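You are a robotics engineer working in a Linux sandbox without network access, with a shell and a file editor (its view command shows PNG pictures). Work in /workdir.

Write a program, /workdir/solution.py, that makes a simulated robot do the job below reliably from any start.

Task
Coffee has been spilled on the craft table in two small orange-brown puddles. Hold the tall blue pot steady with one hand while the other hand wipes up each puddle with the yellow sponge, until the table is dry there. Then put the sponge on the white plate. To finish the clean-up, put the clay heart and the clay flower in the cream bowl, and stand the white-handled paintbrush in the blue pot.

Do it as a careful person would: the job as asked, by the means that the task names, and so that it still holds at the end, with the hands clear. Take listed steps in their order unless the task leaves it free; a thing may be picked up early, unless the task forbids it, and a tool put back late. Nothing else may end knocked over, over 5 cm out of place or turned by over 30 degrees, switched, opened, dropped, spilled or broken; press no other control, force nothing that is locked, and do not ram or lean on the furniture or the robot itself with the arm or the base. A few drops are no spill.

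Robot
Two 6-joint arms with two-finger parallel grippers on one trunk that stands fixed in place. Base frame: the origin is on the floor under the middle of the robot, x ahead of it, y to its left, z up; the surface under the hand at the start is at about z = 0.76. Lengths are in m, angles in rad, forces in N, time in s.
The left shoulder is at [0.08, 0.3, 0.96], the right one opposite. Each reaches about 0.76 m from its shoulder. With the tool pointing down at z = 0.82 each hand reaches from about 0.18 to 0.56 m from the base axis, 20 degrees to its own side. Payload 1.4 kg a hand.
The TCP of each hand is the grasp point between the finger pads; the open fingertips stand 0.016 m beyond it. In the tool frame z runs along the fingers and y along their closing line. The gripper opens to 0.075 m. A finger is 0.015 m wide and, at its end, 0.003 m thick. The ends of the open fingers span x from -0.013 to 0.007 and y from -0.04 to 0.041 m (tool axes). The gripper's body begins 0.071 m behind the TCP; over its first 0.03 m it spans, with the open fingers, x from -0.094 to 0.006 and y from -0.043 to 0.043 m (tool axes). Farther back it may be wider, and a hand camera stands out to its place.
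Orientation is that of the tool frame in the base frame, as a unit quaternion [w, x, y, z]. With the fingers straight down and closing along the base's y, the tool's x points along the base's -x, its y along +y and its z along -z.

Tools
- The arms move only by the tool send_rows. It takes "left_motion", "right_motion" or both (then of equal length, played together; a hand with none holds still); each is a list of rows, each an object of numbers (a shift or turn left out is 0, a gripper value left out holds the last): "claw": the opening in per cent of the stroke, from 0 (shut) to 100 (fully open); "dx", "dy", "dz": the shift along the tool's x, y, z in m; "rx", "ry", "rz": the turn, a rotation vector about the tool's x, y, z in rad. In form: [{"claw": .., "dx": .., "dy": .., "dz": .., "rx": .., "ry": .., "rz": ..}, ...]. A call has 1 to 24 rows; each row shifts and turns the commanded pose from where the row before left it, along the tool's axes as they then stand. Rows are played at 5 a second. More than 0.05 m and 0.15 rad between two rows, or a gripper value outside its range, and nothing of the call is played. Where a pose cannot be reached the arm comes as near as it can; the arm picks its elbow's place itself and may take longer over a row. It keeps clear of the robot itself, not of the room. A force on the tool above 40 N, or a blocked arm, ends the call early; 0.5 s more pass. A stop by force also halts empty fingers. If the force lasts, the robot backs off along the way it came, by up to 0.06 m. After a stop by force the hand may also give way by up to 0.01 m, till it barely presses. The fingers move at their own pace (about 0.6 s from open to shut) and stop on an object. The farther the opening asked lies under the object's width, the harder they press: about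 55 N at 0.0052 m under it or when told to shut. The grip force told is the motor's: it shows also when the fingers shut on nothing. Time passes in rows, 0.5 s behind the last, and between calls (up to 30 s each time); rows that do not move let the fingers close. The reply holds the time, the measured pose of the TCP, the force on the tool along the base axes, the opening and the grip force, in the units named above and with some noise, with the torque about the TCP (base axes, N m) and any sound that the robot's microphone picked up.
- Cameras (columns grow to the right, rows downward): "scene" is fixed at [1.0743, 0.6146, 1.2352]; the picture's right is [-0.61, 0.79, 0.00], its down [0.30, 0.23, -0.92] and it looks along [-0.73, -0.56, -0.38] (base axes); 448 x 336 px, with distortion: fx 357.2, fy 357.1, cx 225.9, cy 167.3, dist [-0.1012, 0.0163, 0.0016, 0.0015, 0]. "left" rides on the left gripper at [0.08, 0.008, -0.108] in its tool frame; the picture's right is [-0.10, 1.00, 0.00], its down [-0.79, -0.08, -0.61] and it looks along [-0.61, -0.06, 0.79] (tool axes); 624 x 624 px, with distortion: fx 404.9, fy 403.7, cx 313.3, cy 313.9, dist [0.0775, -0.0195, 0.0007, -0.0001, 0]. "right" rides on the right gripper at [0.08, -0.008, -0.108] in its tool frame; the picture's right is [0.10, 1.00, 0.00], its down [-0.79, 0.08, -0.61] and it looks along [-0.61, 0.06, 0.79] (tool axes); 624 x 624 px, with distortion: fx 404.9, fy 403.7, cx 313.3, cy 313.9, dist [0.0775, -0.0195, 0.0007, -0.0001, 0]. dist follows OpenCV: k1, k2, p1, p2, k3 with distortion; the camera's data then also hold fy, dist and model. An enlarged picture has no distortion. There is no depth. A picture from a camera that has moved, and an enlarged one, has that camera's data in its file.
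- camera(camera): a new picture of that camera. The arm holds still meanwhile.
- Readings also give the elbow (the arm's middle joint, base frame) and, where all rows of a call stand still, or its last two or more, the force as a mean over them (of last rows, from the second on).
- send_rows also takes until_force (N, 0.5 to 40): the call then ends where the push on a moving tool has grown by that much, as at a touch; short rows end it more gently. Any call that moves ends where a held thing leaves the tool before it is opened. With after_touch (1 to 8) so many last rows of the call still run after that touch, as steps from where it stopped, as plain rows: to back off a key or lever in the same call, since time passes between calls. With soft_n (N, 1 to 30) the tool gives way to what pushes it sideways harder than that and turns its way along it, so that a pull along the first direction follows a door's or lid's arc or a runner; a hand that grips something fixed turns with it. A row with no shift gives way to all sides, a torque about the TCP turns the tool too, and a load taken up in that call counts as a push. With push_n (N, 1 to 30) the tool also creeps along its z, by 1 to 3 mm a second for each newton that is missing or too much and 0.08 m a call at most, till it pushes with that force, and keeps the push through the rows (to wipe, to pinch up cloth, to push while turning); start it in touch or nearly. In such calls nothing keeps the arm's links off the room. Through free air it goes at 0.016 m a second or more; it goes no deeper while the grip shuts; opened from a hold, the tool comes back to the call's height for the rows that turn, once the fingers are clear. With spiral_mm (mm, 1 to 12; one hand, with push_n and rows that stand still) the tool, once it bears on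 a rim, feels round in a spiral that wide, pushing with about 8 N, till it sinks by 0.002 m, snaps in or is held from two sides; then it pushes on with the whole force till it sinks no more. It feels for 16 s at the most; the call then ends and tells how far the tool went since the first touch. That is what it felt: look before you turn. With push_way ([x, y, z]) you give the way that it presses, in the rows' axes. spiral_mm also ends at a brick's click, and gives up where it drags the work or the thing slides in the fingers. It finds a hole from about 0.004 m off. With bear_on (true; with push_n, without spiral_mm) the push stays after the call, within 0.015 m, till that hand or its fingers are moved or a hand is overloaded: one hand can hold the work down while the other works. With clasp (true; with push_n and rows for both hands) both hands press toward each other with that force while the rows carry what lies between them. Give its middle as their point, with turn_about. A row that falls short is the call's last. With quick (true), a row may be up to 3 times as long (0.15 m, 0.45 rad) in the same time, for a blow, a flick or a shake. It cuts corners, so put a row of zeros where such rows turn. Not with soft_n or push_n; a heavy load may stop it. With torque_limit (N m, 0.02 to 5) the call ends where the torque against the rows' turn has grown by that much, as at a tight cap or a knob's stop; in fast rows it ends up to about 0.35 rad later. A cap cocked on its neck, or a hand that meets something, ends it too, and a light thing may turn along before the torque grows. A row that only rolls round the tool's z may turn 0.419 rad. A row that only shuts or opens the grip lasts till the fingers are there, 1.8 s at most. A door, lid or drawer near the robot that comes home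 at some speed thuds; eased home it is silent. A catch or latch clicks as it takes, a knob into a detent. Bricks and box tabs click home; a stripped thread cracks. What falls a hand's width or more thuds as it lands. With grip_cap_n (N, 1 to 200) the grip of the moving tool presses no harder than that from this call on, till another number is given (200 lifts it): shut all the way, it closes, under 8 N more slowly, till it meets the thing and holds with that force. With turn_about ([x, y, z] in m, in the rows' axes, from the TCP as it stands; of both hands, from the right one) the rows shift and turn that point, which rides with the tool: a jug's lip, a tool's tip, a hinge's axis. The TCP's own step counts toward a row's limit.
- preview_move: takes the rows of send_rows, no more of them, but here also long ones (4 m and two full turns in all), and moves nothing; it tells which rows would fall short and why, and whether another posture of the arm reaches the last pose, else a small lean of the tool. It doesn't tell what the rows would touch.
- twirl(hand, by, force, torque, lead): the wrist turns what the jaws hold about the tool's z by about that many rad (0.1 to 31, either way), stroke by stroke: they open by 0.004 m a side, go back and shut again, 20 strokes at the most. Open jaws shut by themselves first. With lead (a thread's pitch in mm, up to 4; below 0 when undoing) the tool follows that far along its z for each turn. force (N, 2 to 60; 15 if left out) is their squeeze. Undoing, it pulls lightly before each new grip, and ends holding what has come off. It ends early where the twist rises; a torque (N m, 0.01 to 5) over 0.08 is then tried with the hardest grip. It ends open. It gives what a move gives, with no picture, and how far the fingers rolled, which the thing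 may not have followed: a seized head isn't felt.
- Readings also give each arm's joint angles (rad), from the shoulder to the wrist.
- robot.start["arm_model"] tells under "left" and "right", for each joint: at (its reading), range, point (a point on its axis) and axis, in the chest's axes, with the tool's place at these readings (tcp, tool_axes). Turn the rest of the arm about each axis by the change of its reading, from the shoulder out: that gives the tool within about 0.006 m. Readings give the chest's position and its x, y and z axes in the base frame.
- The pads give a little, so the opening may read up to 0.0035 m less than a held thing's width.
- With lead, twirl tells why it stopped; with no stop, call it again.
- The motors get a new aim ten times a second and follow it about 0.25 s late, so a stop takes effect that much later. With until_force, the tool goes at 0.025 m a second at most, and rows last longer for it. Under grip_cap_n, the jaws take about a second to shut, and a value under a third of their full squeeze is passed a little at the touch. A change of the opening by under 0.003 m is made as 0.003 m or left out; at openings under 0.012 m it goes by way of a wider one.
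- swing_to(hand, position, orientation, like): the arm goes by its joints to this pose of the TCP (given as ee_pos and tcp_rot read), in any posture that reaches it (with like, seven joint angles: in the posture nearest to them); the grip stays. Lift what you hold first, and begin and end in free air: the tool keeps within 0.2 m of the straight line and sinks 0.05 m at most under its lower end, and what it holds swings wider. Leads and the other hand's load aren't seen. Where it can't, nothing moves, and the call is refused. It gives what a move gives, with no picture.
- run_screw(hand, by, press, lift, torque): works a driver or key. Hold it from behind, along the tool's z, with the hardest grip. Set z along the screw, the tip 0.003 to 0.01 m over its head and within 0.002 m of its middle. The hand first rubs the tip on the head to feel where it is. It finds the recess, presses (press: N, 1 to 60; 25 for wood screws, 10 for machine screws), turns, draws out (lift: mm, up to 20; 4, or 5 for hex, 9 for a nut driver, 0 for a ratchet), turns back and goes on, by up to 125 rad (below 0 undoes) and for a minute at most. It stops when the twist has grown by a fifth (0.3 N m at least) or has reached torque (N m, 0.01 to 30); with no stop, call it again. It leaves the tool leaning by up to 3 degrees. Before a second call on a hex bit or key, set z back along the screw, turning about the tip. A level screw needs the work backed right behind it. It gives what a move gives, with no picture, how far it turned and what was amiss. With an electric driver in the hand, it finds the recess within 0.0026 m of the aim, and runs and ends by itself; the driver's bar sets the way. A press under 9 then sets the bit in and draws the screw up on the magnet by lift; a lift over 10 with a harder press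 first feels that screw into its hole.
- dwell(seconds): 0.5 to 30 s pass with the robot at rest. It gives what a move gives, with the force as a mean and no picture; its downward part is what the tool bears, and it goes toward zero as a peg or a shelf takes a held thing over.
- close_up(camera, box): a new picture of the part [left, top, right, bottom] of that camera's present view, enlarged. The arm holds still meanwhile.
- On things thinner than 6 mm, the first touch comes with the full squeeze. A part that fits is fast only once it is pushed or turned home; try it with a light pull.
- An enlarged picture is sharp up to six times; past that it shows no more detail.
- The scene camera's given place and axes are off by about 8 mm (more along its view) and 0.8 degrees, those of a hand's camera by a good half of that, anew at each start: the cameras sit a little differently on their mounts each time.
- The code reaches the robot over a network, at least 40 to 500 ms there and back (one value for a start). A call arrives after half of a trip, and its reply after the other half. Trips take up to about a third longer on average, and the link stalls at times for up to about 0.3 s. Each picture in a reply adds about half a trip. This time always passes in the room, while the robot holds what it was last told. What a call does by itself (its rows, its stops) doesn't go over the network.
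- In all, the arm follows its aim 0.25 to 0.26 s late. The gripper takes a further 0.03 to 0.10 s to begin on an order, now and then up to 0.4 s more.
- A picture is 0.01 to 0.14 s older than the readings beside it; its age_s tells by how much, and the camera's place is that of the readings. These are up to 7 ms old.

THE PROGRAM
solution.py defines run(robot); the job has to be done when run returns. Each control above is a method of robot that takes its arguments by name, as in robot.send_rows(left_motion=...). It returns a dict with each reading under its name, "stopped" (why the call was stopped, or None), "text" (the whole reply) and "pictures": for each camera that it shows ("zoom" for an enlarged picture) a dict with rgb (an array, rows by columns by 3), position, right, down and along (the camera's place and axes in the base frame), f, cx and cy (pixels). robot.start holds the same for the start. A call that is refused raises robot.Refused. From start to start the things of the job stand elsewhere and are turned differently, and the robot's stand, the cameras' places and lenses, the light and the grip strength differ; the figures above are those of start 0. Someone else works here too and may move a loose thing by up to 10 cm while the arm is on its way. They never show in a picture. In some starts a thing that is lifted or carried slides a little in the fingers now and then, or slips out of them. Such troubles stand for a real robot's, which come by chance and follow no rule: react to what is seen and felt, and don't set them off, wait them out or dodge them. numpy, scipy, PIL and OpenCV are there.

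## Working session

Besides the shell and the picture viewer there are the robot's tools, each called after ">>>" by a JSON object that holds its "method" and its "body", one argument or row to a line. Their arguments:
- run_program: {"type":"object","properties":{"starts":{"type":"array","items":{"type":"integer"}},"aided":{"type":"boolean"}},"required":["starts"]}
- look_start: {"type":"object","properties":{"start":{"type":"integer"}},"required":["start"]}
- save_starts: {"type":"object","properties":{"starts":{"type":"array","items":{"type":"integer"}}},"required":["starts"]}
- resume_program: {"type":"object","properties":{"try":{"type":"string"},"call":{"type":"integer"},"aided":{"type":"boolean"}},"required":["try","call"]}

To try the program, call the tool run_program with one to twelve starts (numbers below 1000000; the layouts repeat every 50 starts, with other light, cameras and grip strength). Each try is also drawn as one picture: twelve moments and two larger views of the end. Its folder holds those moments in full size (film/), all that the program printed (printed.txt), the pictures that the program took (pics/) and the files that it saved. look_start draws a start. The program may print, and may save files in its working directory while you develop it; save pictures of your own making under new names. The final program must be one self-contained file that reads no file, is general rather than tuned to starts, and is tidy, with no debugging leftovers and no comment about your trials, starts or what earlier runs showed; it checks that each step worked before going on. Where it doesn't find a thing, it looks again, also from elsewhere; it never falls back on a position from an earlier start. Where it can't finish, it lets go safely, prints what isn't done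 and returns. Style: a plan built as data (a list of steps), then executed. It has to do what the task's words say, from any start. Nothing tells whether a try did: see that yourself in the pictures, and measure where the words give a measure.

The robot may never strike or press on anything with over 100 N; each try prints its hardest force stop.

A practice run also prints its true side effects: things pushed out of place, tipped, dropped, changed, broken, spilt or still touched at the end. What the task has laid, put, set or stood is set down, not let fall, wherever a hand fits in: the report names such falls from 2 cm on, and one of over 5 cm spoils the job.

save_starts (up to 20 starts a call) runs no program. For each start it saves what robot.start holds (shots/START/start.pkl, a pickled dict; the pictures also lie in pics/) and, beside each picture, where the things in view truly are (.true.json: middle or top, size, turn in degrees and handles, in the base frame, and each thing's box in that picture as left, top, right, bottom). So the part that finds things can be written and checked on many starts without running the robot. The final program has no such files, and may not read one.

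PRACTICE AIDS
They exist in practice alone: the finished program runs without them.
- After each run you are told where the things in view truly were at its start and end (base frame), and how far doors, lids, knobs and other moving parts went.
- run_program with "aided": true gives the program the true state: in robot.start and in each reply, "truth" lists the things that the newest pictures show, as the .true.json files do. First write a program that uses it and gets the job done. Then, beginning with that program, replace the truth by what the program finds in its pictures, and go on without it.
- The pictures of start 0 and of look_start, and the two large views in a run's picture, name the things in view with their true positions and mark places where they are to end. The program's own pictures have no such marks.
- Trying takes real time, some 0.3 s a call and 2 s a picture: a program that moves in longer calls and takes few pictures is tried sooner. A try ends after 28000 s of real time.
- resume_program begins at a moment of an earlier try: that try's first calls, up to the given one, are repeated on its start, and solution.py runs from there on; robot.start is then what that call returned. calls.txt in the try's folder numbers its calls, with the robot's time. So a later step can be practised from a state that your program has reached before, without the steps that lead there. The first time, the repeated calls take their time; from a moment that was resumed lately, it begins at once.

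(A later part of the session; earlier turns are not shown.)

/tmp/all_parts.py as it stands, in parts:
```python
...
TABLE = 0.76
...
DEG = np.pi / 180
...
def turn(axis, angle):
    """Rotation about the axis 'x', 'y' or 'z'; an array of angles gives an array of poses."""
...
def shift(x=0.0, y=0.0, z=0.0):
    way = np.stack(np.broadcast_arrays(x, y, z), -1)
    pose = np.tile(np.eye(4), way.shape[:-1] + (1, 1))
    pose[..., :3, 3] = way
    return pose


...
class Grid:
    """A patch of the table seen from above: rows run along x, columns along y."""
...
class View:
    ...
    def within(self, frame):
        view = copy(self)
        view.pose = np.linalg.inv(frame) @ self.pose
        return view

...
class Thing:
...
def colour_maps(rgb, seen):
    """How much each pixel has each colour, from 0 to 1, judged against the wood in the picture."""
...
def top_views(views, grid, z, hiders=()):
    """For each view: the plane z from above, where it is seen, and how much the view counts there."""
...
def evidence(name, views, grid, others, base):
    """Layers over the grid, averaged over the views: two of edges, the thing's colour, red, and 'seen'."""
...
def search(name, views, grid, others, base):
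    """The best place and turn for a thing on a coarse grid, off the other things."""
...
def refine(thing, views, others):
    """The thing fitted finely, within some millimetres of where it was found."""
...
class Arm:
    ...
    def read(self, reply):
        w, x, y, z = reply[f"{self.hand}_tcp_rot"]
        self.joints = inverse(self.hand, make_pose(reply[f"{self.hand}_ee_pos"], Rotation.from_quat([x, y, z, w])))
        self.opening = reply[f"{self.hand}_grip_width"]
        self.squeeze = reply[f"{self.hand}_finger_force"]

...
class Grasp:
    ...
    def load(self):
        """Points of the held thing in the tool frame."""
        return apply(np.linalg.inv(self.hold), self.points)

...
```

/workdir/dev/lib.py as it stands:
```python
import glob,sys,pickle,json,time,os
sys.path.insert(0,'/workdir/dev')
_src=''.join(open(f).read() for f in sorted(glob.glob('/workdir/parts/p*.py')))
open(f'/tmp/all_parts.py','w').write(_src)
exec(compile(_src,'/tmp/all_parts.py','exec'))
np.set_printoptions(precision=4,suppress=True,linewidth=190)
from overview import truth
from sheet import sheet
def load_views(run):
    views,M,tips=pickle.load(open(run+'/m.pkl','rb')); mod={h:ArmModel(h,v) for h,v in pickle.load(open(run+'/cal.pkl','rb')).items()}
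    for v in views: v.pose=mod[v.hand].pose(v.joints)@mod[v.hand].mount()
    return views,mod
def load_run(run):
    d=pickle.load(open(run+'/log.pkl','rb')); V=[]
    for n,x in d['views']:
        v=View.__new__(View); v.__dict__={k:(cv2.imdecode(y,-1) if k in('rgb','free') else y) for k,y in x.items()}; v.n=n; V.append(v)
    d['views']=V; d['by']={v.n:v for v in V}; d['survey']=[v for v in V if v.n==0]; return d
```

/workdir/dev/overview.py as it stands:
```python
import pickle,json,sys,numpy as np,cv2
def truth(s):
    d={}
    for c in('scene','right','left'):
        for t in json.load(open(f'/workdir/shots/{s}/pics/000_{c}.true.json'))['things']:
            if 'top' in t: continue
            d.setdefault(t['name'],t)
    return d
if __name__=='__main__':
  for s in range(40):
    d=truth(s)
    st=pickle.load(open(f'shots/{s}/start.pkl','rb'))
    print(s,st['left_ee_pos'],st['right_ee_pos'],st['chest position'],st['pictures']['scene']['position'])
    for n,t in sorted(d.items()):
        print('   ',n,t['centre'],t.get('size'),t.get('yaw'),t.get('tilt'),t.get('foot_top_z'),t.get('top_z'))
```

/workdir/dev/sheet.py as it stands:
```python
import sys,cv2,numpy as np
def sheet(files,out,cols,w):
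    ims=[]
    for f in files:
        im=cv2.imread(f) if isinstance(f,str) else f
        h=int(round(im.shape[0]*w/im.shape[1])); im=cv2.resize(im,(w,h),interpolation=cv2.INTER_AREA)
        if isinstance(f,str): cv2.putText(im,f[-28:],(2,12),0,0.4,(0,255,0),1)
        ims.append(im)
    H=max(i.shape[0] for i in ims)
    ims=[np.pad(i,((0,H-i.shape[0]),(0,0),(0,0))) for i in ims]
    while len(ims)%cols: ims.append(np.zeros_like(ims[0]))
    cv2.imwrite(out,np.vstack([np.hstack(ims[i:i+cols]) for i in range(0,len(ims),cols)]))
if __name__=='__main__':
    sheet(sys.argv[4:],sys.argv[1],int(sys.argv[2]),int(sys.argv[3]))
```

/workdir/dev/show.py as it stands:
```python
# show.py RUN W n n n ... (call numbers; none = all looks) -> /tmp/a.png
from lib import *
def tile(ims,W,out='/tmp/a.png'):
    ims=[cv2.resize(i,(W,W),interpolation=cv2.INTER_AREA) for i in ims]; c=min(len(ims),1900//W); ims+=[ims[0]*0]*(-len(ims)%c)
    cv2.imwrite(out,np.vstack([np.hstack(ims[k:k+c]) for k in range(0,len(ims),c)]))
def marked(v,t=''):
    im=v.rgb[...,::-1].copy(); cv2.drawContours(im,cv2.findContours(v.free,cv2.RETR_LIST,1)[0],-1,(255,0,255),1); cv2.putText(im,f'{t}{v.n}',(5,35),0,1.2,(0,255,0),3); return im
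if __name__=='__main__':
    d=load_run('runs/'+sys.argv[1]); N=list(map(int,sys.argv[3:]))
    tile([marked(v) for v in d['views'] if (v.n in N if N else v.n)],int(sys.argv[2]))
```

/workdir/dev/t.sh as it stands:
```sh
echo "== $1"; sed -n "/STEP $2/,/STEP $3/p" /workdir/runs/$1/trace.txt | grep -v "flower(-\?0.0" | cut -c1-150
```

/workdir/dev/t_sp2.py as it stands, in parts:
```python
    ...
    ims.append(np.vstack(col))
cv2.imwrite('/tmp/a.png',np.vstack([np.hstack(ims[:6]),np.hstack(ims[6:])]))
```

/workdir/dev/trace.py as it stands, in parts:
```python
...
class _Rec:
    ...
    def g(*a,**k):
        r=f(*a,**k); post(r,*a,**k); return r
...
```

>>> {"method": "run_program", "body": {
  "starts": [260,261,262,263,264,265,266,267,268,269,270,271],
  "aided": true
}}

```text
start 260: the program ran to its end; ended at 436 s after 207 calls; force stops 0; side effects: none; picture: runs/037_start260/film.png
truly, at the start (base frame, m): brush pot middle [0.481, -0.109, 0.808], turned -20.0 degrees; sponge middle [0.486, 0.131, 0.776]; side plate middle [0.546, 0.418, 0.77], turned 158.0 degrees; clay heart middle [0.642, -0.196, 0.766], turned 163.0 degrees; cereal bowl middle [0.479, -0.376, 0.794], turned -24.0 degrees; clay flower middle [0.617, -0.08, 0.777], turned 131.0 degrees; flat paintbrush middle [0.397, -0.152, 0.764], turned -83.0 degrees; brush pot top [0.481, -0.109, 0.764], turned -20.0 degrees
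truly, at the end (base frame, m): brush pot middle [0.482, -0.109, 0.808], turned -21.0 degrees; sponge middle [0.549, 0.419, 0.782]; side plate middle [0.546, 0.418, 0.77], turned 158.0 degrees; clay heart middle [0.478, -0.37, 0.774], turned -164.0 degrees; cereal bowl middle [0.479, -0.376, 0.794], turned -24.0 degrees; clay flower middle [0.48, -0.38, 0.797], turned 59.0 degrees; flat paintbrush middle [0.494, -0.092, 0.844], turned 55.0 degrees; brush pot top [0.482, -0.109, 0.764], turned -21.0 degrees; right table drawer middle [0.579, -0.34, 0.653], slid to 0.0 (shut 0.0, open 0.33)
truly, parts that move: left table drawer slides from 0 (shut) to 330 (open) mm: 0 at the start, 0 to 0 on the way, 0 at the end; right table drawer slides from 0 (shut) to 330 (open) mm: 0 at the start, 0 to 0 on the way, 0 at the end; silver bottle flip lid turns from 0 (shut) to 150 (open) degrees: -0 at the start, -0 to -0 on the way, -0 at the end; raw sienna bottle flip lid turns from 0 (shut) to 150 (open) degrees: 0 at the start, 0 to 0 on the way, 0 at the end; golden yellow bottle flip lid turns from 0 (shut) to 150 (open) degrees: 0 at the start, 0 to 0 on the way, 0 at the end
put the clay flower in the bowl: the flower is not seen where it was
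All done.
cpu 62 MB 395

start 261: the program ran to its end; ended at 455 s after 206 calls; force stops 0; side effects: none; picture: runs/037_start261/film.png
truly, at the start (base frame, m): brush pot middle [0.378, -0.087, 0.808], turned 12.0 degrees; sponge middle [0.448, 0.14, 0.776]; side plate middle [0.431, 0.319, 0.77], turned -62.0 degrees; clay heart middle [0.54, -0.198, 0.766], turned 167.0 degrees; cereal bowl middle [0.472, -0.425, 0.794], turned -176.0 degrees; clay flower middle [0.563, -0.077, 0.777], turned 140.0 degrees; flat paintbrush middle [0.351, -0.231, 0.764], turned -115.0 degrees; brush pot top [0.378, -0.087, 0.764], turned 12.0 degrees
truly, at the end (base frame, m): brush pot middle [0.385, -0.085, 0.808], turned 5.0 degrees; sponge middle [0.436, 0.32, 0.782]; side plate middle [0.431, 0.319, 0.77], turned -62.0 degrees; clay heart middle [0.471, -0.428, 0.774], turned -166.0 degrees; cereal bowl middle [0.47, -0.427, 0.794], turned -175.0 degrees; clay flower middle [0.471, -0.432, 0.798], turned 59.0 degrees; flat paintbrush middle [0.405, -0.091, 0.845], turned -6.0 degrees; brush pot top [0.385, -0.085, 0.764], turned 5.0 degrees; right table drawer middle [0.529, -0.34, 0.653], slid to 0.0 (shut 0.0, open 0.33); red paint dish middle [0.55, -0.63, 0.773], turned 180.0 degrees; fine paintbrush middle [0.43, -0.733, 0.764], turned -89.0 degrees
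truly, parts that move: left table drawer slides from 0 (shut) to 330 (open) mm: 0 at the start, 0 to 0 on the way, 0 at the end; right table drawer slides from 0 (shut) to 330 (open) mm: 0 at the start, 0 to 0 on the way, 0 at the end; silver bottle flip lid turns from 0 (shut) to 150 (open) degrees: -0 at the start, -0 to -0 on the way, -0 at the end; golden yellow bottle flip lid turns from 0 (shut) to 150 (open) degrees: 0 at the start, 0 to 0 on the way, 0 at the end
stand the paintbrush in the pot: the brush is not seen where it was
All done.
cpu 67 MB 382

start 262: the program ran to its end; ended at 463 s after 210 calls; force stops 0; side effects: none; picture: runs/037_start262/film.png
truly, at the start (base frame, m): brush pot middle [0.39, -0.074, 0.808], turned 163.0 degrees; sponge middle [0.517, 0.143, 0.776]; side plate middle [0.459, 0.366, 0.77], turned -153.0 degrees; clay heart middle [0.628, -0.19, 0.766], turned 91.0 degrees; cereal bowl middle [0.437, -0.386, 0.794], turned 41.0 degrees; clay flower middle [0.61, -0.09, 0.777], turned -106.0 degrees; flat paintbrush middle [0.485, -0.239, 0.764], turned 16.0 degrees; brush pot top [0.39, -0.074, 0.764], turned 163.0 degrees
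truly, at the end (base frame, m): brush pot middle [0.39, -0.075, 0.808], turned 162.0 degrees; sponge middle [0.462, 0.367, 0.782]; side plate middle [0.459, 0.366, 0.77], turned -153.0 degrees; clay heart middle [0.444, -0.39, 0.774], turned 45.0 degrees; cereal bowl middle [0.437, -0.386, 0.794], turned 41.0 degrees; clay flower middle [0.435, -0.389, 0.797], turned -122.0 degrees; flat paintbrush middle [0.411, -0.073, 0.845], turned 4.0 degrees; brush pot top [0.39, -0.075, 0.764], turned 162.0 degrees; right table drawer middle [0.579, -0.34, 0.653], slid to 0.0 (shut 0.0, open 0.33)
truly, parts that move: left table drawer slides from 0 (shut) to 330 (open) mm: 0 at the start, 0 to 0 on the way, 0 at the end; right table drawer slides from 0 (shut) to 330 (open) mm: 0 at the start, 0 to 0 on the way, 0 at the end; raw sienna bottle flip lid turns from 0 (shut) to 150 (open) degrees: 0 at the start, 0 to 0 on the way, 0 at the end; stone taupe bottle flip lid turns from 0 (shut) to 150 (open) degrees: -0 at the start, -0 to -0 on the way, -0 at the end; golden yellow bottle flip lid turns from 0 (shut) to 150 (open) degrees: 0 at the start, 0 to 0 on the way, 0 at the end; ivory bottle flip lid turns from 0 (shut) to 150 (open) degrees: -0 at the start, -0 to -0 on the way, -0 at the end; silver bottle flip lid turns from 0 (shut) to 150 (open) degrees: -0 at the start, -0 to -0 on the way, -0 at the end; snow white bottle flip lid turns from 0 (shut) to 150 (open) degrees: -0 at the start, -0 to -0 on the way, -0 at the end
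stand the paintbrush in the pot: the brush has swivelled in the fingers
stand the paintbrush in the pot: the pot is not seen where it was
All done.
cpu 58 MB 386

start 263: the program ran to its end; ended at 600 s after 242 calls; force stops 0; side effects: none; picture: runs/037_start263/film.png
truly, at the start (base frame, m): brush pot middle [0.544, -0.135, 0.808], turned 77.0 degrees; sponge middle [0.549, 0.126, 0.776]; side plate middle [0.478, 0.426, 0.77], turned 5.0 degrees; clay heart middle [0.69, -0.225, 0.766], turned 180.0 degrees; cereal bowl middle [0.515, -0.345, 0.794], turned 80.0 degrees; clay flower middle [0.679, -0.022, 0.777], turned -74.0 degrees; flat paintbrush middle [0.537, -0.218, 0.764], turned 180.0 degrees; brush pot top [0.544, -0.135, 0.764], turned 77.0 degrees
truly, at the end (base frame, m): brush pot middle [0.545, -0.135, 0.808], turned 76.0 degrees; sponge middle [0.487, 0.429, 0.782]; side plate middle [0.478, 0.426, 0.77], turned 5.0 degrees; clay heart middle [0.518, -0.346, 0.774], turned 132.0 degrees; cereal bowl middle [0.515, -0.346, 0.794], turned 80.0 degrees; clay flower middle [0.512, -0.344, 0.798], turned -139.0 degrees; flat paintbrush middle [0.544, -0.156, 0.845], turned -94.0 degrees; brush pot top [0.545, -0.135, 0.764], turned 76.0 degrees
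truly, parts that move: left table drawer slides from 0 (shut) to 330 (open) mm: 0 at the start, 0 to 0 on the way, 0 at the end; right table drawer slides from 0 (shut) to 330 (open) mm: 0 at the start, 0 to 0 on the way, 0 at the end; silver bottle flip lid turns from 0 (shut) to 150 (open) degrees: -0 at the start, -0 to -0 on the way, -0 at the end; raw sienna bottle flip lid turns from 0 (shut) to 150 (open) degrees: 0 at the start, 0 to 0 on the way, 0 at the end; snow white bottle flip lid turns from 0 (shut) to 150 (open) degrees: -0 at the start, -0 to -0 on the way, -0 at the end; ivory bottle flip lid turns from 0 (shut) to 150 (open) degrees: -0 at the start, -0 to -0 on the way, -0 at the end
stand the paintbrush in the pot: stopped in row 7 (right hand): the held thing left the tool; the commanded pose is now the measured one
All done.
cpu 67 MB 394

start 264: the program ran to its end; ended at 402 s after 194 calls; force stops 0; side effects: none; picture: runs/037_start264/film.png
truly, at the start (base frame, m): brush pot middle [0.401, -0.111, 0.808], turned -155.0 degrees; sponge middle [0.433, 0.151, 0.776]; side plate middle [0.538, 0.349, 0.77], turned -8.0 degrees; clay heart middle [0.569, -0.166, 0.766], turned 104.0 degrees; cereal bowl middle [0.557, -0.359, 0.794], turned 176.0 degrees; clay flower middle [0.552, -0.064, 0.777], turned 176.0 degrees; flat paintbrush middle [0.323, -0.246, 0.764], turned -85.0 degrees; brush pot top [0.401, -0.111, 0.764], turned -155.0 degrees
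truly, at the end (base frame, m): brush pot middle [0.403, -0.113, 0.808], turned -162.0 degrees; sponge middle [0.537, 0.346, 0.782]; side plate middle [0.538, 0.349, 0.77], turned -8.0 degrees; clay heart middle [0.551, -0.363, 0.774], turned -14.0 degrees; cereal bowl middle [0.557, -0.359, 0.794], turned 176.0 degrees; clay flower middle [0.559, -0.358, 0.798], turned -151.0 degrees; flat paintbrush middle [0.417, -0.098, 0.845], turned 54.0 degrees; brush pot top [0.403, -0.113, 0.764], turned -162.0 degrees; right table drawer middle [0.529, -0.34, 0.653], slid to 0.0 (shut 0.0, open 0.33); red paint dish middle [0.55, -0.63, 0.773], turned 180.0 degrees; fine paintbrush middle [0.43, -0.733, 0.764], turned -89.0 degrees
truly, parts that move: left table drawer slides from 0 (shut) to 330 (open) mm: 0 at the start, 0 to 0 on the way, 0 at the end; right table drawer slides from 0 (shut) to 330 (open) mm: 0 at the start, 0 to 0 on the way, 0 at the end; silver bottle flip lid turns from 0 (shut) to 150 (open) degrees: -0 at the start, -0 to -0 on the way, -0 at the end; ivory bottle flip lid turns from 0 (shut) to 150 (open) degrees: -0 at the start, -0 to -0 on the way, -0 at the end; raw sienna bottle flip lid turns from 0 (shut) to 150 (open) degrees: 0 at the start, 0 to 0 on the way, 0 at the end
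All done.
cpu 58 MB 385

start 265: the program ran to its end; ended at 449 s after 206 calls; force stops 0; side effects: none; picture: runs/037_start265/film.png
truly, at the start (base frame, m): brush pot middle [0.477, -0.147, 0.808], turned -130.0 degrees; sponge middle [0.547, 0.09, 0.776]; side plate middle [0.481, 0.259, 0.77], turned -4.0 degrees; clay heart middle [0.69, -0.275, 0.766], turned 180.0 degrees; cereal bowl middle [0.455, -0.416, 0.794], turned -88.0 degrees; clay flower middle [0.647, -0.116, 0.777], turned -3.0 degrees; flat paintbrush middle [0.476, -0.244, 0.764], turned 15.0 degrees; brush pot top [0.477, -0.147, 0.764], turned -130.0 degrees
truly, at the end (base frame, m): brush pot middle [0.536, -0.15, 0.808], turned -130.0 degrees; sponge middle [0.484, 0.259, 0.782]; side plate middle [0.481, 0.259, 0.77], turned -4.0 degrees; clay heart middle [0.455, -0.412, 0.774], turned -125.0 degrees; cereal bowl middle [0.455, -0.417, 0.794], turned -88.0 degrees; clay flower middle [0.453, -0.415, 0.798], turned 39.0 degrees; flat paintbrush middle [0.52, -0.137, 0.846], turned -39.0 degrees; brush pot top [0.536, -0.15, 0.764], turned -130.0 degrees
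truly, parts that move: left table drawer slides from 0 (shut) to 330 (open) mm: 0 at the start, 0 to 0 on the way, 0 at the end; right table drawer slides from 0 (shut) to 330 (open) mm: 0 at the start, 0 to 0 on the way, 0 at the end; silver bottle flip lid turns from 0 (shut) to 150 (open) degrees: -0 at the start, -0 to -0 on the way, -0 at the end; raw sienna bottle flip lid turns from 0 (shut) to 150 (open) degrees: 0 at the start, 0 to 0 on the way, 0 at the end; snow white bottle flip lid turns from 0 (shut) to 150 (open) degrees: -0 at the start, -0 to -0 on the way, -0 at the end
hold the pot steady: the pot is not seen where it was
stand the paintbrush in the pot: the brush is not seen where it was
All done.
cpu 62 MB 410

start 266: the program ran to its end; ended at 463 s after 212 calls; force stops 0; side effects: none; picture: runs/037_start266/film.png
truly, at the start (base frame, m): brush pot middle [0.586, -0.099, 0.808], turned 167.0 degrees; sponge middle [0.545, 0.156, 0.776]; side plate middle [0.614, 0.373, 0.77], turned 64.0 degrees; clay heart middle [0.63, -0.274, 0.766], turned -139.0 degrees; cereal bowl middle [0.63, -0.413, 0.794], turned -78.0 degrees; clay flower middle [0.681, -0.13, 0.777], turned 180.0 degrees; flat paintbrush middle [0.446, -0.202, 0.764], turned -87.0 degrees; brush pot top [0.586, -0.099, 0.764], turned 167.0 degrees
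truly, at the end (base frame, m): brush pot middle [0.552, -0.089, 0.808], turned 174.0 degrees; sponge middle [0.618, 0.37, 0.782]; side plate middle [0.614, 0.373, 0.77], turned 64.0 degrees; cereal bowl middle [0.63, -0.413, 0.794], turned -78.0 degrees; clay flower middle [0.635, -0.414, 0.798], turned 133.0 degrees; flat paintbrush middle [0.572, -0.092, 0.845], turned -8.0 degrees; brush pot top [0.552, -0.089, 0.764], turned 174.0 degrees
truly, parts that move: left table drawer slides from 0 (shut) to 330 (open) mm: 0 at the start, 0 to 0 on the way, 0 at the end; right table drawer slides from 0 (shut) to 330 (open) mm: 0 at the start, 0 to 0 on the way, 0 at the end; silver bottle flip lid turns from 0 (shut) to 150 (open) degrees: -0 at the start, -0 to -0 on the way, -0 at the end; raw sienna bottle flip lid turns from 0 (shut) to 150 (open) degrees: 0 at the start, 0 to 0 on the way, 0 at the end
All done.
cpu 59 MB 376

start 267: the program ran to its end; ended at 425 s after 190 calls; force stops 0; side effects: none; picture: runs/037_start267/film.png
truly, at the start (base frame, m): brush pot middle [0.434, -0.096, 0.808], turned -58.0 degrees; sponge middle [0.484, 0.128, 0.776]; side plate middle [0.465, 0.332, 0.77], turned -50.0 degrees; clay heart middle [0.64, -0.225, 0.766], turned 180.0 degrees; cereal bowl middle [0.556, -0.462, 0.794], turned -55.0 degrees; clay flower middle [0.599, -0.124, 0.777], turned 168.0 degrees; flat paintbrush middle [0.463, -0.295, 0.764], turned 16.0 degrees; brush pot top [0.434, -0.096, 0.764], turned -58.0 degrees
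truly, at the end (base frame, m): brush pot middle [0.44, -0.095, 0.808], turned -68.0 degrees; sponge middle [0.471, 0.332, 0.782]; side plate middle [0.465, 0.332, 0.77], turned -50.0 degrees; cereal bowl middle [0.556, -0.462, 0.794], turned -55.0 degrees; clay flower middle [0.559, -0.463, 0.798], turned 135.0 degrees; flat paintbrush middle [0.45, -0.077, 0.845], turned 61.0 degrees; brush pot top [0.44, -0.095, 0.764], turned -68.0 degrees; right table drawer middle [0.579, -0.34, 0.653], slid to 0.0 (shut 0.0, open 0.33)
truly, parts that move: left table drawer slides from 0 (shut) to 330 (open) mm: 0 at the start, 0 to 0 on the way, 0 at the end; right table drawer slides from 0 (shut) to 330 (open) mm: 0 at the start, 0 to 0 on the way, 0 at the end; silver bottle flip lid turns from 0 (shut) to 150 (open) degrees: -0 at the start, -0 to -0 on the way, -0 at the end; raw sienna bottle flip lid turns from 0 (shut) to 150 (open) degrees: 0 at the start, 0 to 0 on the way, 0 at the end
All done.
cpu 55 MB 374

start 268: the program ran to its end; ended at 531 s after 216 calls; force stops 0; side effects: none; picture: runs/037_start268/film.png
truly, at the start (base frame, m): brush pot middle [0.507, -0.073, 0.808], turned 69.0 degrees; sponge middle [0.492, 0.183, 0.776]; side plate middle [0.544, 0.421, 0.77], turned 11.0 degrees; clay heart middle [0.592, -0.185, 0.766], turned 9.0 degrees; cereal bowl middle [0.588, -0.353, 0.794], turned -75.0 degrees; clay flower middle [0.625, -0.015, 0.777], turned 69.0 degrees; flat paintbrush middle [0.423, -0.267, 0.764], turned 97.0 degrees; brush pot top [0.507, -0.073, 0.764], turned 69.0 degrees
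truly, at the end (base frame, m): brush pot middle [0.509, -0.072, 0.808], turned 68.0 degrees; sponge middle [0.543, 0.42, 0.782]; side plate middle [0.544, 0.421, 0.77], turned 11.0 degrees; cereal bowl middle [0.588, -0.353, 0.794], turned -75.0 degrees; clay flower middle [0.589, -0.353, 0.798], turned 57.0 degrees; flat paintbrush middle [0.53, -0.075, 0.845], turned 0.0 degrees; brush pot top [0.509, -0.072, 0.764], turned 68.0 degrees; fine paintbrush middle [0.48, -0.683, 0.764], turned -89.0 degrees; red paint dish middle [0.6, -0.58, 0.773], turned 180.0 degrees; right table drawer middle [0.579, -0.29, 0.653], slid to 0.0 (shut 0.0, open 0.33)
truly, parts that move: left table drawer slides from 0 (shut) to 330 (open) mm: 0 at the start, 0 to 0 on the way, 0 at the end; right table drawer slides from 0 (shut) to 330 (open) mm: 0 at the start, 0 to 0 on the way, 0 at the end; silver bottle flip lid turns from 0 (shut) to 150 (open) degrees: -0 at the start, -0 to -0 on the way, -0 at the end; raw sienna bottle flip lid turns from 0 (shut) to 150 (open) degrees: 0 at the start, 0 to 0 on the way, 0 at the end
All done.
cpu 70 MB 395

start 269: the program ran to its end; ended at 503 s after 190 calls; force stops 0; side effects: none; picture: runs/037_start269/film.png
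truly, at the start (base frame, m): brush pot middle [0.464, -0.201, 0.808], turned -26.0 degrees; sponge middle [0.498, 0.09, 0.776]; side plate middle [0.452, 0.35, 0.77], turned 44.0 degrees; clay heart middle [0.64, -0.275, 0.766], turned 180.0 degrees; cereal bowl middle [0.527, -0.446, 0.794], turned 94.0 degrees; clay flower middle [0.608, -0.166, 0.777], turned -86.0 degrees; flat paintbrush middle [0.487, -0.268, 0.764], turned 180.0 degrees; brush pot top [0.464, -0.201, 0.764], turned -26.0 degrees
truly, at the end (base frame, m): brush pot middle [0.466, -0.196, 0.808], turned -31.0 degrees; sponge middle [0.458, 0.351, 0.782]; side plate middle [0.452, 0.35, 0.77], turned 44.0 degrees; clay heart middle [0.528, -0.447, 0.774], turned -106.0 degrees; cereal bowl middle [0.528, -0.446, 0.794], turned 94.0 degrees; clay flower middle [0.531, -0.45, 0.798], turned 163.0 degrees; flat paintbrush middle [0.459, -0.218, 0.847], turned -119.0 degrees; brush pot top [0.466, -0.196, 0.764], turned -31.0 degrees; right table drawer middle [0.579, -0.39, 0.653], slid to 0.0 (shut 0.0, open 0.33)
truly, parts that move: left table drawer slides from 0 (shut) to 330 (open) mm: 0 at the start, 0 to 0 on the way, 0 at the end; right table drawer slides from 0 (shut) to 330 (open) mm: 0 at the start, 0 to 0 on the way, 0 at the end; raw sienna bottle flip lid turns from 0 (shut) to 150 (open) degrees: 0 at the start, 0 to 0 on the way, 0 at the end; silver bottle flip lid turns from 0 (shut) to 150 (open) degrees: -0 at the start, -0 to -0 on the way, -0 at the end; snow white bottle flip lid turns from 0 (shut) to 150 (open) degrees: -0 at the start, -0 to -0 on the way, -0 at the end
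All done.
cpu 54 MB 377

start 270: the program ran to its end; ended at 443 s after 195 calls; force stops 0; side effects: none; picture: runs/037_start270/film.png
truly, at the start (base frame, m): brush pot middle [0.438, -0.105, 0.808], turned 19.0 degrees; sponge middle [0.439, 0.131, 0.776]; side plate middle [0.388, 0.333, 0.77], turned -107.0 degrees; clay heart middle [0.59, -0.225, 0.766], turned 180.0 degrees; cereal bowl middle [0.457, -0.396, 0.794], turned 133.0 degrees; clay flower middle [0.471, -0.221, 0.777], turned -127.0 degrees; flat paintbrush middle [0.352, -0.145, 0.764], turned 76.0 degrees; brush pot top [0.438, -0.105, 0.764], turned 19.0 degrees
truly, at the end (base frame, m): brush pot middle [0.527, -0.068, 0.808], turned 21.0 degrees; sponge middle [0.394, 0.336, 0.782]; side plate middle [0.388, 0.333, 0.77], turned -107.0 degrees; clay heart middle [0.456, -0.399, 0.774], turned 178.0 degrees; cereal bowl middle [0.455, -0.398, 0.794], turned 134.0 degrees; clay flower middle [0.453, -0.4, 0.798], turned -120.0 degrees; flat paintbrush middle [0.538, -0.051, 0.845], turned 61.0 degrees; brush pot top [0.527, -0.068, 0.764], turned 21.0 degrees; right table drawer middle [0.529, -0.34, 0.653], slid to 0.0 (shut 0.0, open 0.33); red paint dish middle [0.55, -0.63, 0.773], turned 180.0 degrees; fine paintbrush middle [0.43, -0.733, 0.764], turned -89.0 degrees
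truly, parts that move: left table drawer slides from 0 (shut) to 330 (open) mm: 0 at the start, 0 to 0 on the way, 0 at the end; right table drawer slides from 0 (shut) to 330 (open) mm: 0 at the start, 0 to 0 on the way, 0 at the end; silver bottle flip lid turns from 0 (shut) to 150 (open) degrees: -0 at the start, -0 to -0 on the way, -0 at the end; raw sienna bottle flip lid turns from 0 (shut) to 150 (open) degrees: 0 at the start, 0 to 0 on the way, 0 at the end; stone taupe bottle flip lid turns from 0 (shut) to 150 (open) degrees: -0 at the start, -0 to -0 on the way, -0 at the end
hold the pot steady: the pot is not seen where it was
All done.
cpu 74 MB 401

start 271: the program ran to its end; ended at 451 s after 206 calls; force stops 0; side effects: none; picture: runs/037_start271/film.png
truly, at the start (base frame, m): brush pot middle [0.511, -0.091, 0.808], turned -43.0 degrees; sponge middle [0.487, 0.193, 0.776]; side plate middle [0.583, 0.467, 0.77], turned 14.0 degrees; clay heart middle [0.64, -0.175, 0.766], turned 180.0 degrees; cereal bowl middle [0.551, -0.403, 0.794], turned -7.0 degrees; clay flower middle [0.618, -0.034, 0.777], turned -88.0 degrees; flat paintbrush middle [0.43, -0.175, 0.764], turned 94.0 degrees; brush pot top [0.511, -0.091, 0.764], turned -43.0 degrees; fine paintbrush middle [0.48, -0.683, 0.764], turned -89.0 degrees; wide paintbrush middle [0.52, -0.683, 0.764], turned -89.0 degrees; red paint dish middle [0.6, -0.58, 0.773], turned 180.0 degrees
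truly, at the end (base frame, m): brush pot middle [0.515, -0.089, 0.808], turned -47.0 degrees; sponge middle [0.587, 0.468, 0.782]; side plate middle [0.583, 0.467, 0.77], turned 14.0 degrees; cereal bowl middle [0.551, -0.403, 0.794], turned -7.0 degrees; clay flower middle [0.549, -0.401, 0.798], turned -132.0 degrees; flat paintbrush middle [0.525, -0.071, 0.845], turned 65.0 degrees; brush pot top [0.515, -0.089, 0.764], turned -47.0 degrees; red paint dish middle [0.6, -0.58, 0.773], turned 180.0 degrees; fine paintbrush middle [0.48, -0.683, 0.764], turned -89.0 degrees; right table drawer middle [0.579, -0.29, 0.653], slid to 0.0 (shut 0.0, open 0.33)
truly, parts that move: left table drawer slides from 0 (shut) to 330 (open) mm: 0 at the start, 0 to 0 on the way, 0 at the end; right table drawer slides from 0 (shut) to 330 (open) mm: 0 at the start, 0 to 0 on the way, 0 at the end; silver bottle flip lid turns from 0 (shut) to 150 (open) degrees: -0 at the start, -0 to -0 on the way, -0 at the end; raw sienna bottle flip lid turns from 0 (shut) to 150 (open) degrees: 0 at the start, 0 to 0 on the way, 0 at the end; snow white bottle flip lid turns from 0 (shut) to 150 (open) degrees: -0 at the start, -0 to -0 on the way, -0 at the end
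All done.
cpu 67 MB 400
```

```bash
cd /workdir; sh dev/t.sh 037_start262 "stand the" "take the hands" | grep -v slide; sh dev/t.sh 037_start265 "stand the" "take the hands"| grep -v slide | head -12; grep -H -e puddles\ \\[ -e " wet" runs/037_start270/trace.txt runs/036_start237/trace.txt runs/035_start229/trace.txt; cat > dev/t_dry.py <<'EOF'
# t_dry.py BATCH : each puddle before / after, from the program's own views
import sys; sys.path.insert(0,'dev')
from lib import *
import re
ims=[]
for run in sorted(sum((glob.glob(f'runs/{b}*') for b in sys.argv[1:]),[])):
    d=load_run(run); P=np.vstack(d['puddles'][:2]); c=(P.min(0)+P.max(0))/2; g=Grid(c-(.13,.08),c+(.1299,.0799),.001)
    n=int(re.search(r'\[(\d+)\] STEP let go of the pot',open(run+'/trace.txt').read())[1])
    row=[]
    for V in (d['survey'],[v for v in d['views'] if v.n>=n]):
        T=np.zeros(g.shape+(4,))
        for flat,seen,w in top_views(V,g,TABLE): T+=np.dstack([flat,seen])*(w**2)[...,None]
        row.append((T[...,2::-1]/np.maximum(T[...,3:],1e-9)).astype(np.uint8)[:260,:160])
    im=np.hstack(row).copy(); cv2.putText(im,run[14:],(3,18),0,.6,(255,0,0),2); ims.append(im)
ims+=[ims[0]*0]*(-len(ims)%6)
cv2.imwrite('/tmp/a.png',np.vstack([np.hstack(ims[k:k+6]) for k in range(0,len(ims),6)]))
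EOF
python dev/t_dry.py 037 036_start23 035_start22[3469]
```

```text
== 037_start262
[158] STEP stand the paintbrush in the pot
[159] grasp brush right w7 tilt0 c0.1 [0.033 0.   ]
[163]    see brush(0.484,-0.239,18) s0.91 v0.77
[166]    see brush(0.486,-0.239,17) s0.87 v0.71
[171]    held w6.1 F51.1
[172]    inhand brush [ 2.  2. 10.] tilt 11 1 w 0.0061 at [ 0.469 -0.241  0.823]
[173]    inhand brush [6. 2. 8.] tilt 42 31 w 0.0061 at [ 0.478 -0.175  0.906]
[174]    inhand brush [9. 1. 4.] tilt 83 72 w 0.0061 at [ 0.436 -0.084  0.974]
[177]    rod 1.0 9 0.49
[179]    rod 0.98 11 0.45
[181]    rod 0.93 10 0.43
stand the paintbrush in the pot: the brush has swivelled in the fingers
[182]    inhand brush [11. -1. -3.] tilt 94 92 w 0.0061 at [ 0.402 -0.076  0.963]
stand the paintbrush in the pot: the pot is not seen where it was
[189]    inhand brush [10. -2.  4.] tilt 43 41 w 0.0061 at [ 0.37  -0.08   0.938]
[191]    see pot(0.393,-0.080,0) s1.12 v0.75
[192]    inhand brush [12.  0. -2.] tilt 81 80 w 0.0061 at [ 0.396 -0.079  1.021]
[195]    rod 1.0 -1 1.0
[195]    see pot(0.387,-0.083,0) s0.99 v1.00
[197]    see pot(0.392,-0.083,0) s0.93 v1.00
[199]    see pot(0.387,-0.083,0) s0.92 v1.00
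[203]    TRUTH moved brush [ 0.393 -0.08   0.857] [ 0.411 -0.073  0.845] 4.0 76
[208]    see pot(0.395,-0.078,0) s1.01 v1.00
[208]    brush score True
[208] STEP take the hands clear
== 037_start265
[163] STEP stand the paintbrush in the pot
[164] REARRANGE brush
[164] grasp brush right w7 tilt40 c0.3 [0.014 0.   ]
[167]    see brush(0.484,-0.241,15) s0.49 v0.73
[170]    see brush(0.484,-0.240,15) s0.60 v0.83
[170]    see brush(0.467,-0.245,-166) s0.73 v0.79
stand the paintbrush in the pot: the brush is not seen where it was
[173]    see brush(0.458,-0.250,-163) s0.72 v1.00
[174] grasp brush right w7 tilt30 c0.2 [ 0.04 -0.  ]
[176]    see brush(0.458,-0.247,-165) s0.71 v1.00
[179]    see brush(0.455,-0.248,-165) s0.62 v1.00
runs/037_start270/trace.txt:[28] puddles [(988, [0.44, 0.022]), (764, [0.549, 0.093])] [0.3   0.618]
runs/037_start270/trace.txt:[78]    wet 0
runs/037_start270/trace.txt:[90]    wet 0
runs/036_start237/trace.txt:[28] puddles [(934, [0.488, 0.068]), (707, [0.597, 0.139])] [0.35  0.666]
runs/036_start237/trace.txt:[74]    wet 356
runs/036_start237/trace.txt:[86]    wet 0
runs/036_start237/trace.txt:[100]    wet 0
runs/035_start229/trace.txt:[28] puddles [(982, [0.54, 0.018]), (924, [0.653, 0.088])] [0.4  0.72]
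runs/035_start229/trace.txt:[73]    wet 91
runs/035_start229/trace.txt:[84]    wet 0
runs/035_start229/trace.txt:[95]    wet 0
```

View /tmp/a.png

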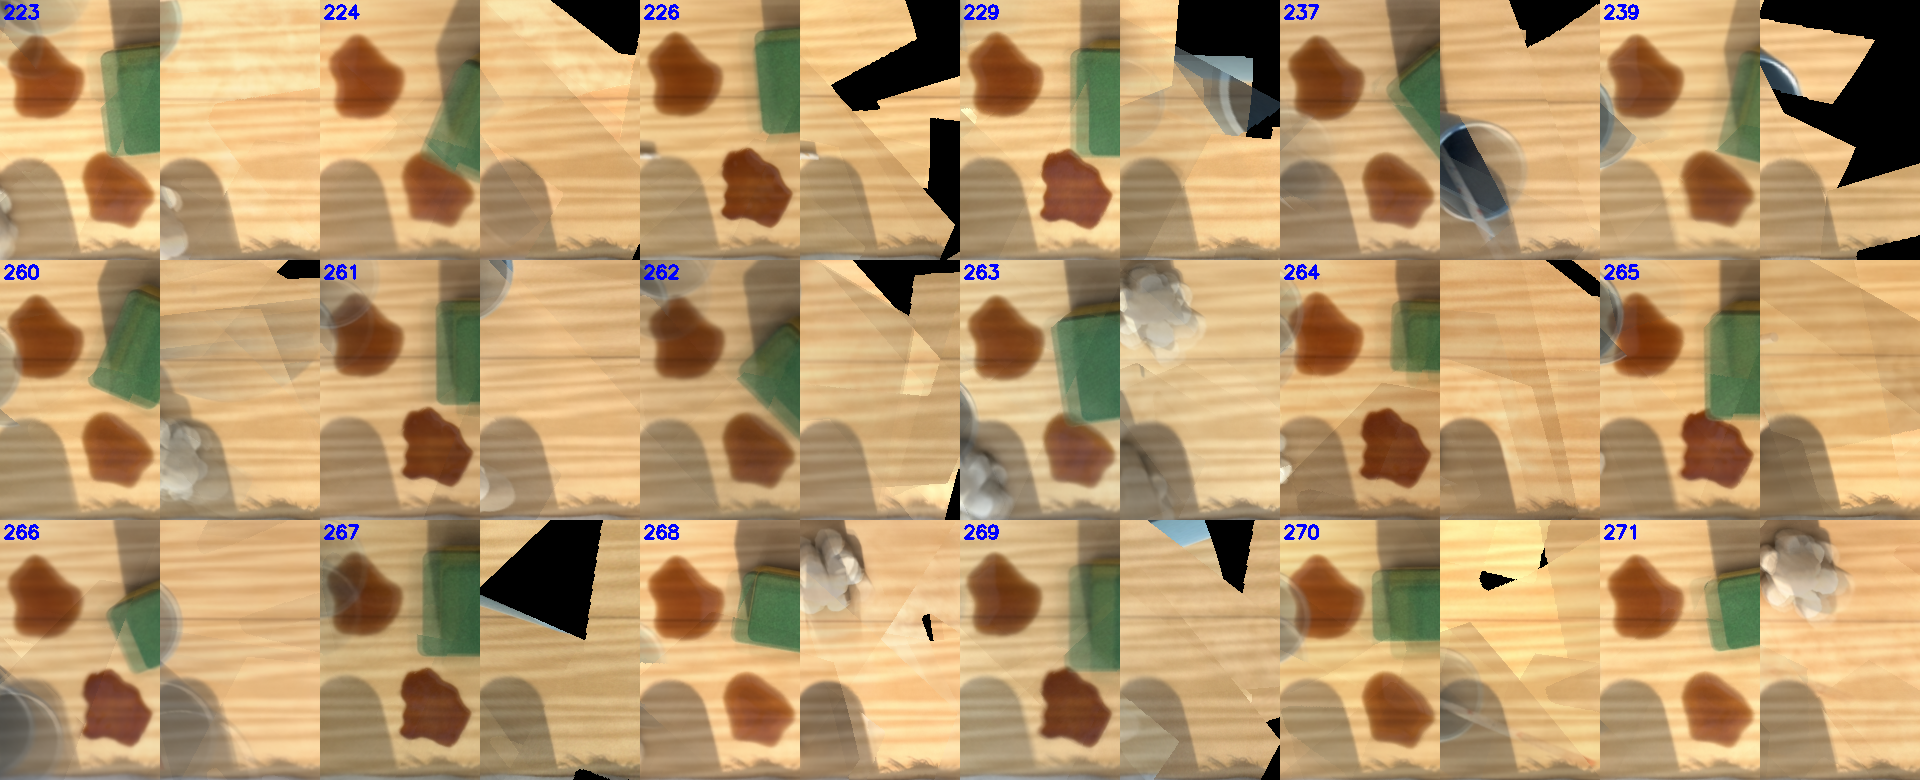

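```bash
cd /workdir && sh dev/t.sh 037_start265 "stand the" "take the hands"| grep -v slide | tail -n +12; grep "brush" runs/037_start265/trace.txt | head -3; cat > /tmp/q.py <<'EOF'
import sys; sys.path.insert(0,'dev')
from show import *
d=load_run('runs/037_start265'); ims=[]; rows=[]
g=Grid((.36,-.30),(.5999,-.1901),.0005)
for n in (167,170,173,176):
    v=d['by'][n]; ims.append(cv2.resize(marked(v),(480,480)))
    flat,seen,_=next(top_views([v],g,TABLE+.004)); E=evidence('brush',[v],g,[],0.)
    a=flat[...,::-1].astype(np.uint8); a[~seen]//=2
    b=(np.dstack([E[...,2],E[...,2],E[...,3]])*255).astype(np.uint8)
    rows.append(np.vstack([a.transpose(1,0,2),b.transpose(1,0,2)]))
cv2.imwrite('/tmp/a.png',np.vstack([np.hstack(ims),np.hstack(rows)]))
EOF
python /tmp/q.py
```

```text
[179]    see brush(0.455,-0.248,-165) s0.62 v1.00
[184]    held w5.1 F49.8
[185]    inhand brush [-8.  2. 11.] tilt 1 0 w 0.0051 at [ 0.439 -0.25   0.842]
[187]    inhand brush [-12.  -1.   7.] tilt 85 84 w 0.0051 at [ 0.536 -0.149  0.958]
[191]    rod 1.0 -1 1.0
[191]    see pot(0.536,-0.149,0) s0.92 v1.00
[193]    see pot(0.537,-0.151,0) s0.82 v1.00
[195]    see pot(0.537,-0.151,0) s0.79 v1.00
[198]    TRUTH moved brush [ 0.533 -0.144  0.857] [ 0.52  -0.137  0.846] -39.0 75
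[202]    see pot(0.535,-0.147,0) s0.82 v1.00
[202]    brush score True
[202] STEP take the hands clear
[28]    see brush(0.473,-0.247,15) s0.79 v1.00
[163] STEP stand the paintbrush in the pot
[164] REARRANGE brush
```

View /tmp/a.png

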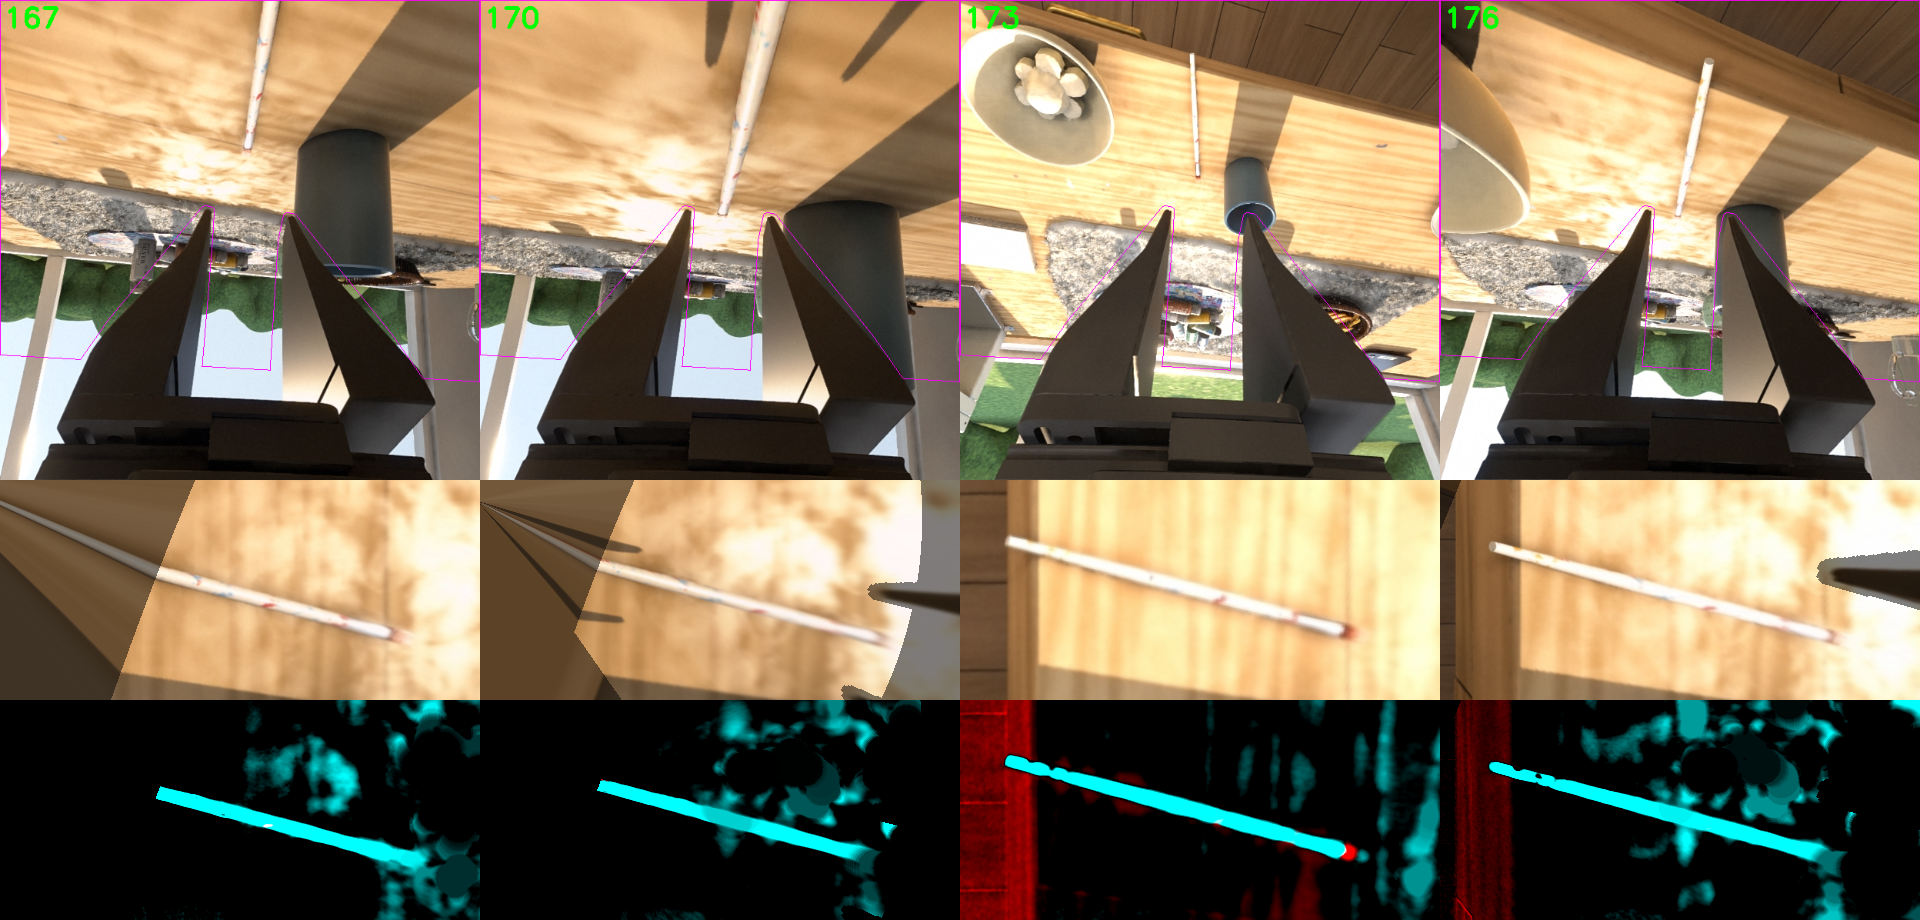

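```bash
cd /workdir && rm -f /tmp/sp.pkl /tmp/bs2.pkl && cat > dev/t_flip.py <<'EOF'
# strips (brush frame, 0.5 mm) of every view of the lying brush -> /tmp/flip.pkl
import sys; sys.path.insert(0,'dev')
from lib import *
from multiprocessing import Pool
def one(run):
    d=load_run(run); cur=None; T={}; out=[]
    for n,(name,kw,rep) in enumerate(d['log'],1):
        for t in rep.get('truth') or []:
            if isinstance(t,dict) and t['name']=='flat paintbrush' and 'centre' in t: cur=t; T.setdefault(0,t)
        T[n]=cur
    for n,V in [(0,d['survey'])]+[(v.n,[v]) for v in d['views'] if v.n]:
        t=T.get(n)
        if not t or abs(t['centre'][2]-.764)>.002: continue
        b=refine(Thing('brush',np.array(t['centre'][:2]),t['yaw']*DEG),V,[])
        if b.in_view<.97 or b.score<.5: continue
        fr=shift(*b.xy)@turn('z',b.yaw); g=Grid((-.15,-.04),(.15,.04),.001); G=Grid((-.15,-.134),(.15,.134),.001); L=[]
        for flat,seen,w in top_views([v.within(fr) for v in V],G,TABLE+.004):
            c=colour_maps(flat,seen); L.append(np.dstack([flat,c['pale'],c['red'],w*1e-6])[:,94:174].astype(np.float16))
        out.append((run[5:],n,b.score,L))
    return out
if __name__=='__main__':
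    runs=[r for r in sorted(glob.glob('runs/0*')) if r[5:8]>='027' and os.path.exists(r+'/log.pkl')]
    with Pool(2) as p: R=sum(p.map(one,runs),[])
    pickle.dump(R,open('/tmp/flip.pkl','wb')); print(len(runs),len(R))
EOF
export OMP_NUM_THREADS=1 OPENBLAS_NUM_THREADS=1; time python dev/t_flip.py; ls -la /tmp/flip.pkl
python - <<'EOF'
import pickle,glob,os,numpy as np
# all end states: bristles up?
for run in sorted(glob.glob('/workdir/runs/0*')):
    if not os.path.exists(run+'/log.pkl') or run[14:17]<'019': continue
    d=pickle.load(open(run+'/log.pkl','rb')); cur={}
    for name,kw,rep in d['log']:
        for t in rep.get('truth') or []:
            if isinstance(t,dict) and 'centre' in t: cur[t['name']]=t
    b,p=cur.get('flat paintbrush'),cur.get('brush pot')
    if b and p and b['centre'][2]>.83:
        o=np.subtract(b['centre'],p['centre']); e=(np.degrees(np.arctan2(o[1],o[0]))-b['yaw']+180)%360-180
        if abs(e)>60: print('DOWN',run,e)
EOF
```

```text
110 302
-rw-r--r-- 1 agent agent 385711637 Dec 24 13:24 /tmp/flip.pkl
DOWN /workdir/runs/037_start265 179.90614111377056
real	1m43.024s
user	3m18.253s
sys	0m4.287s
```

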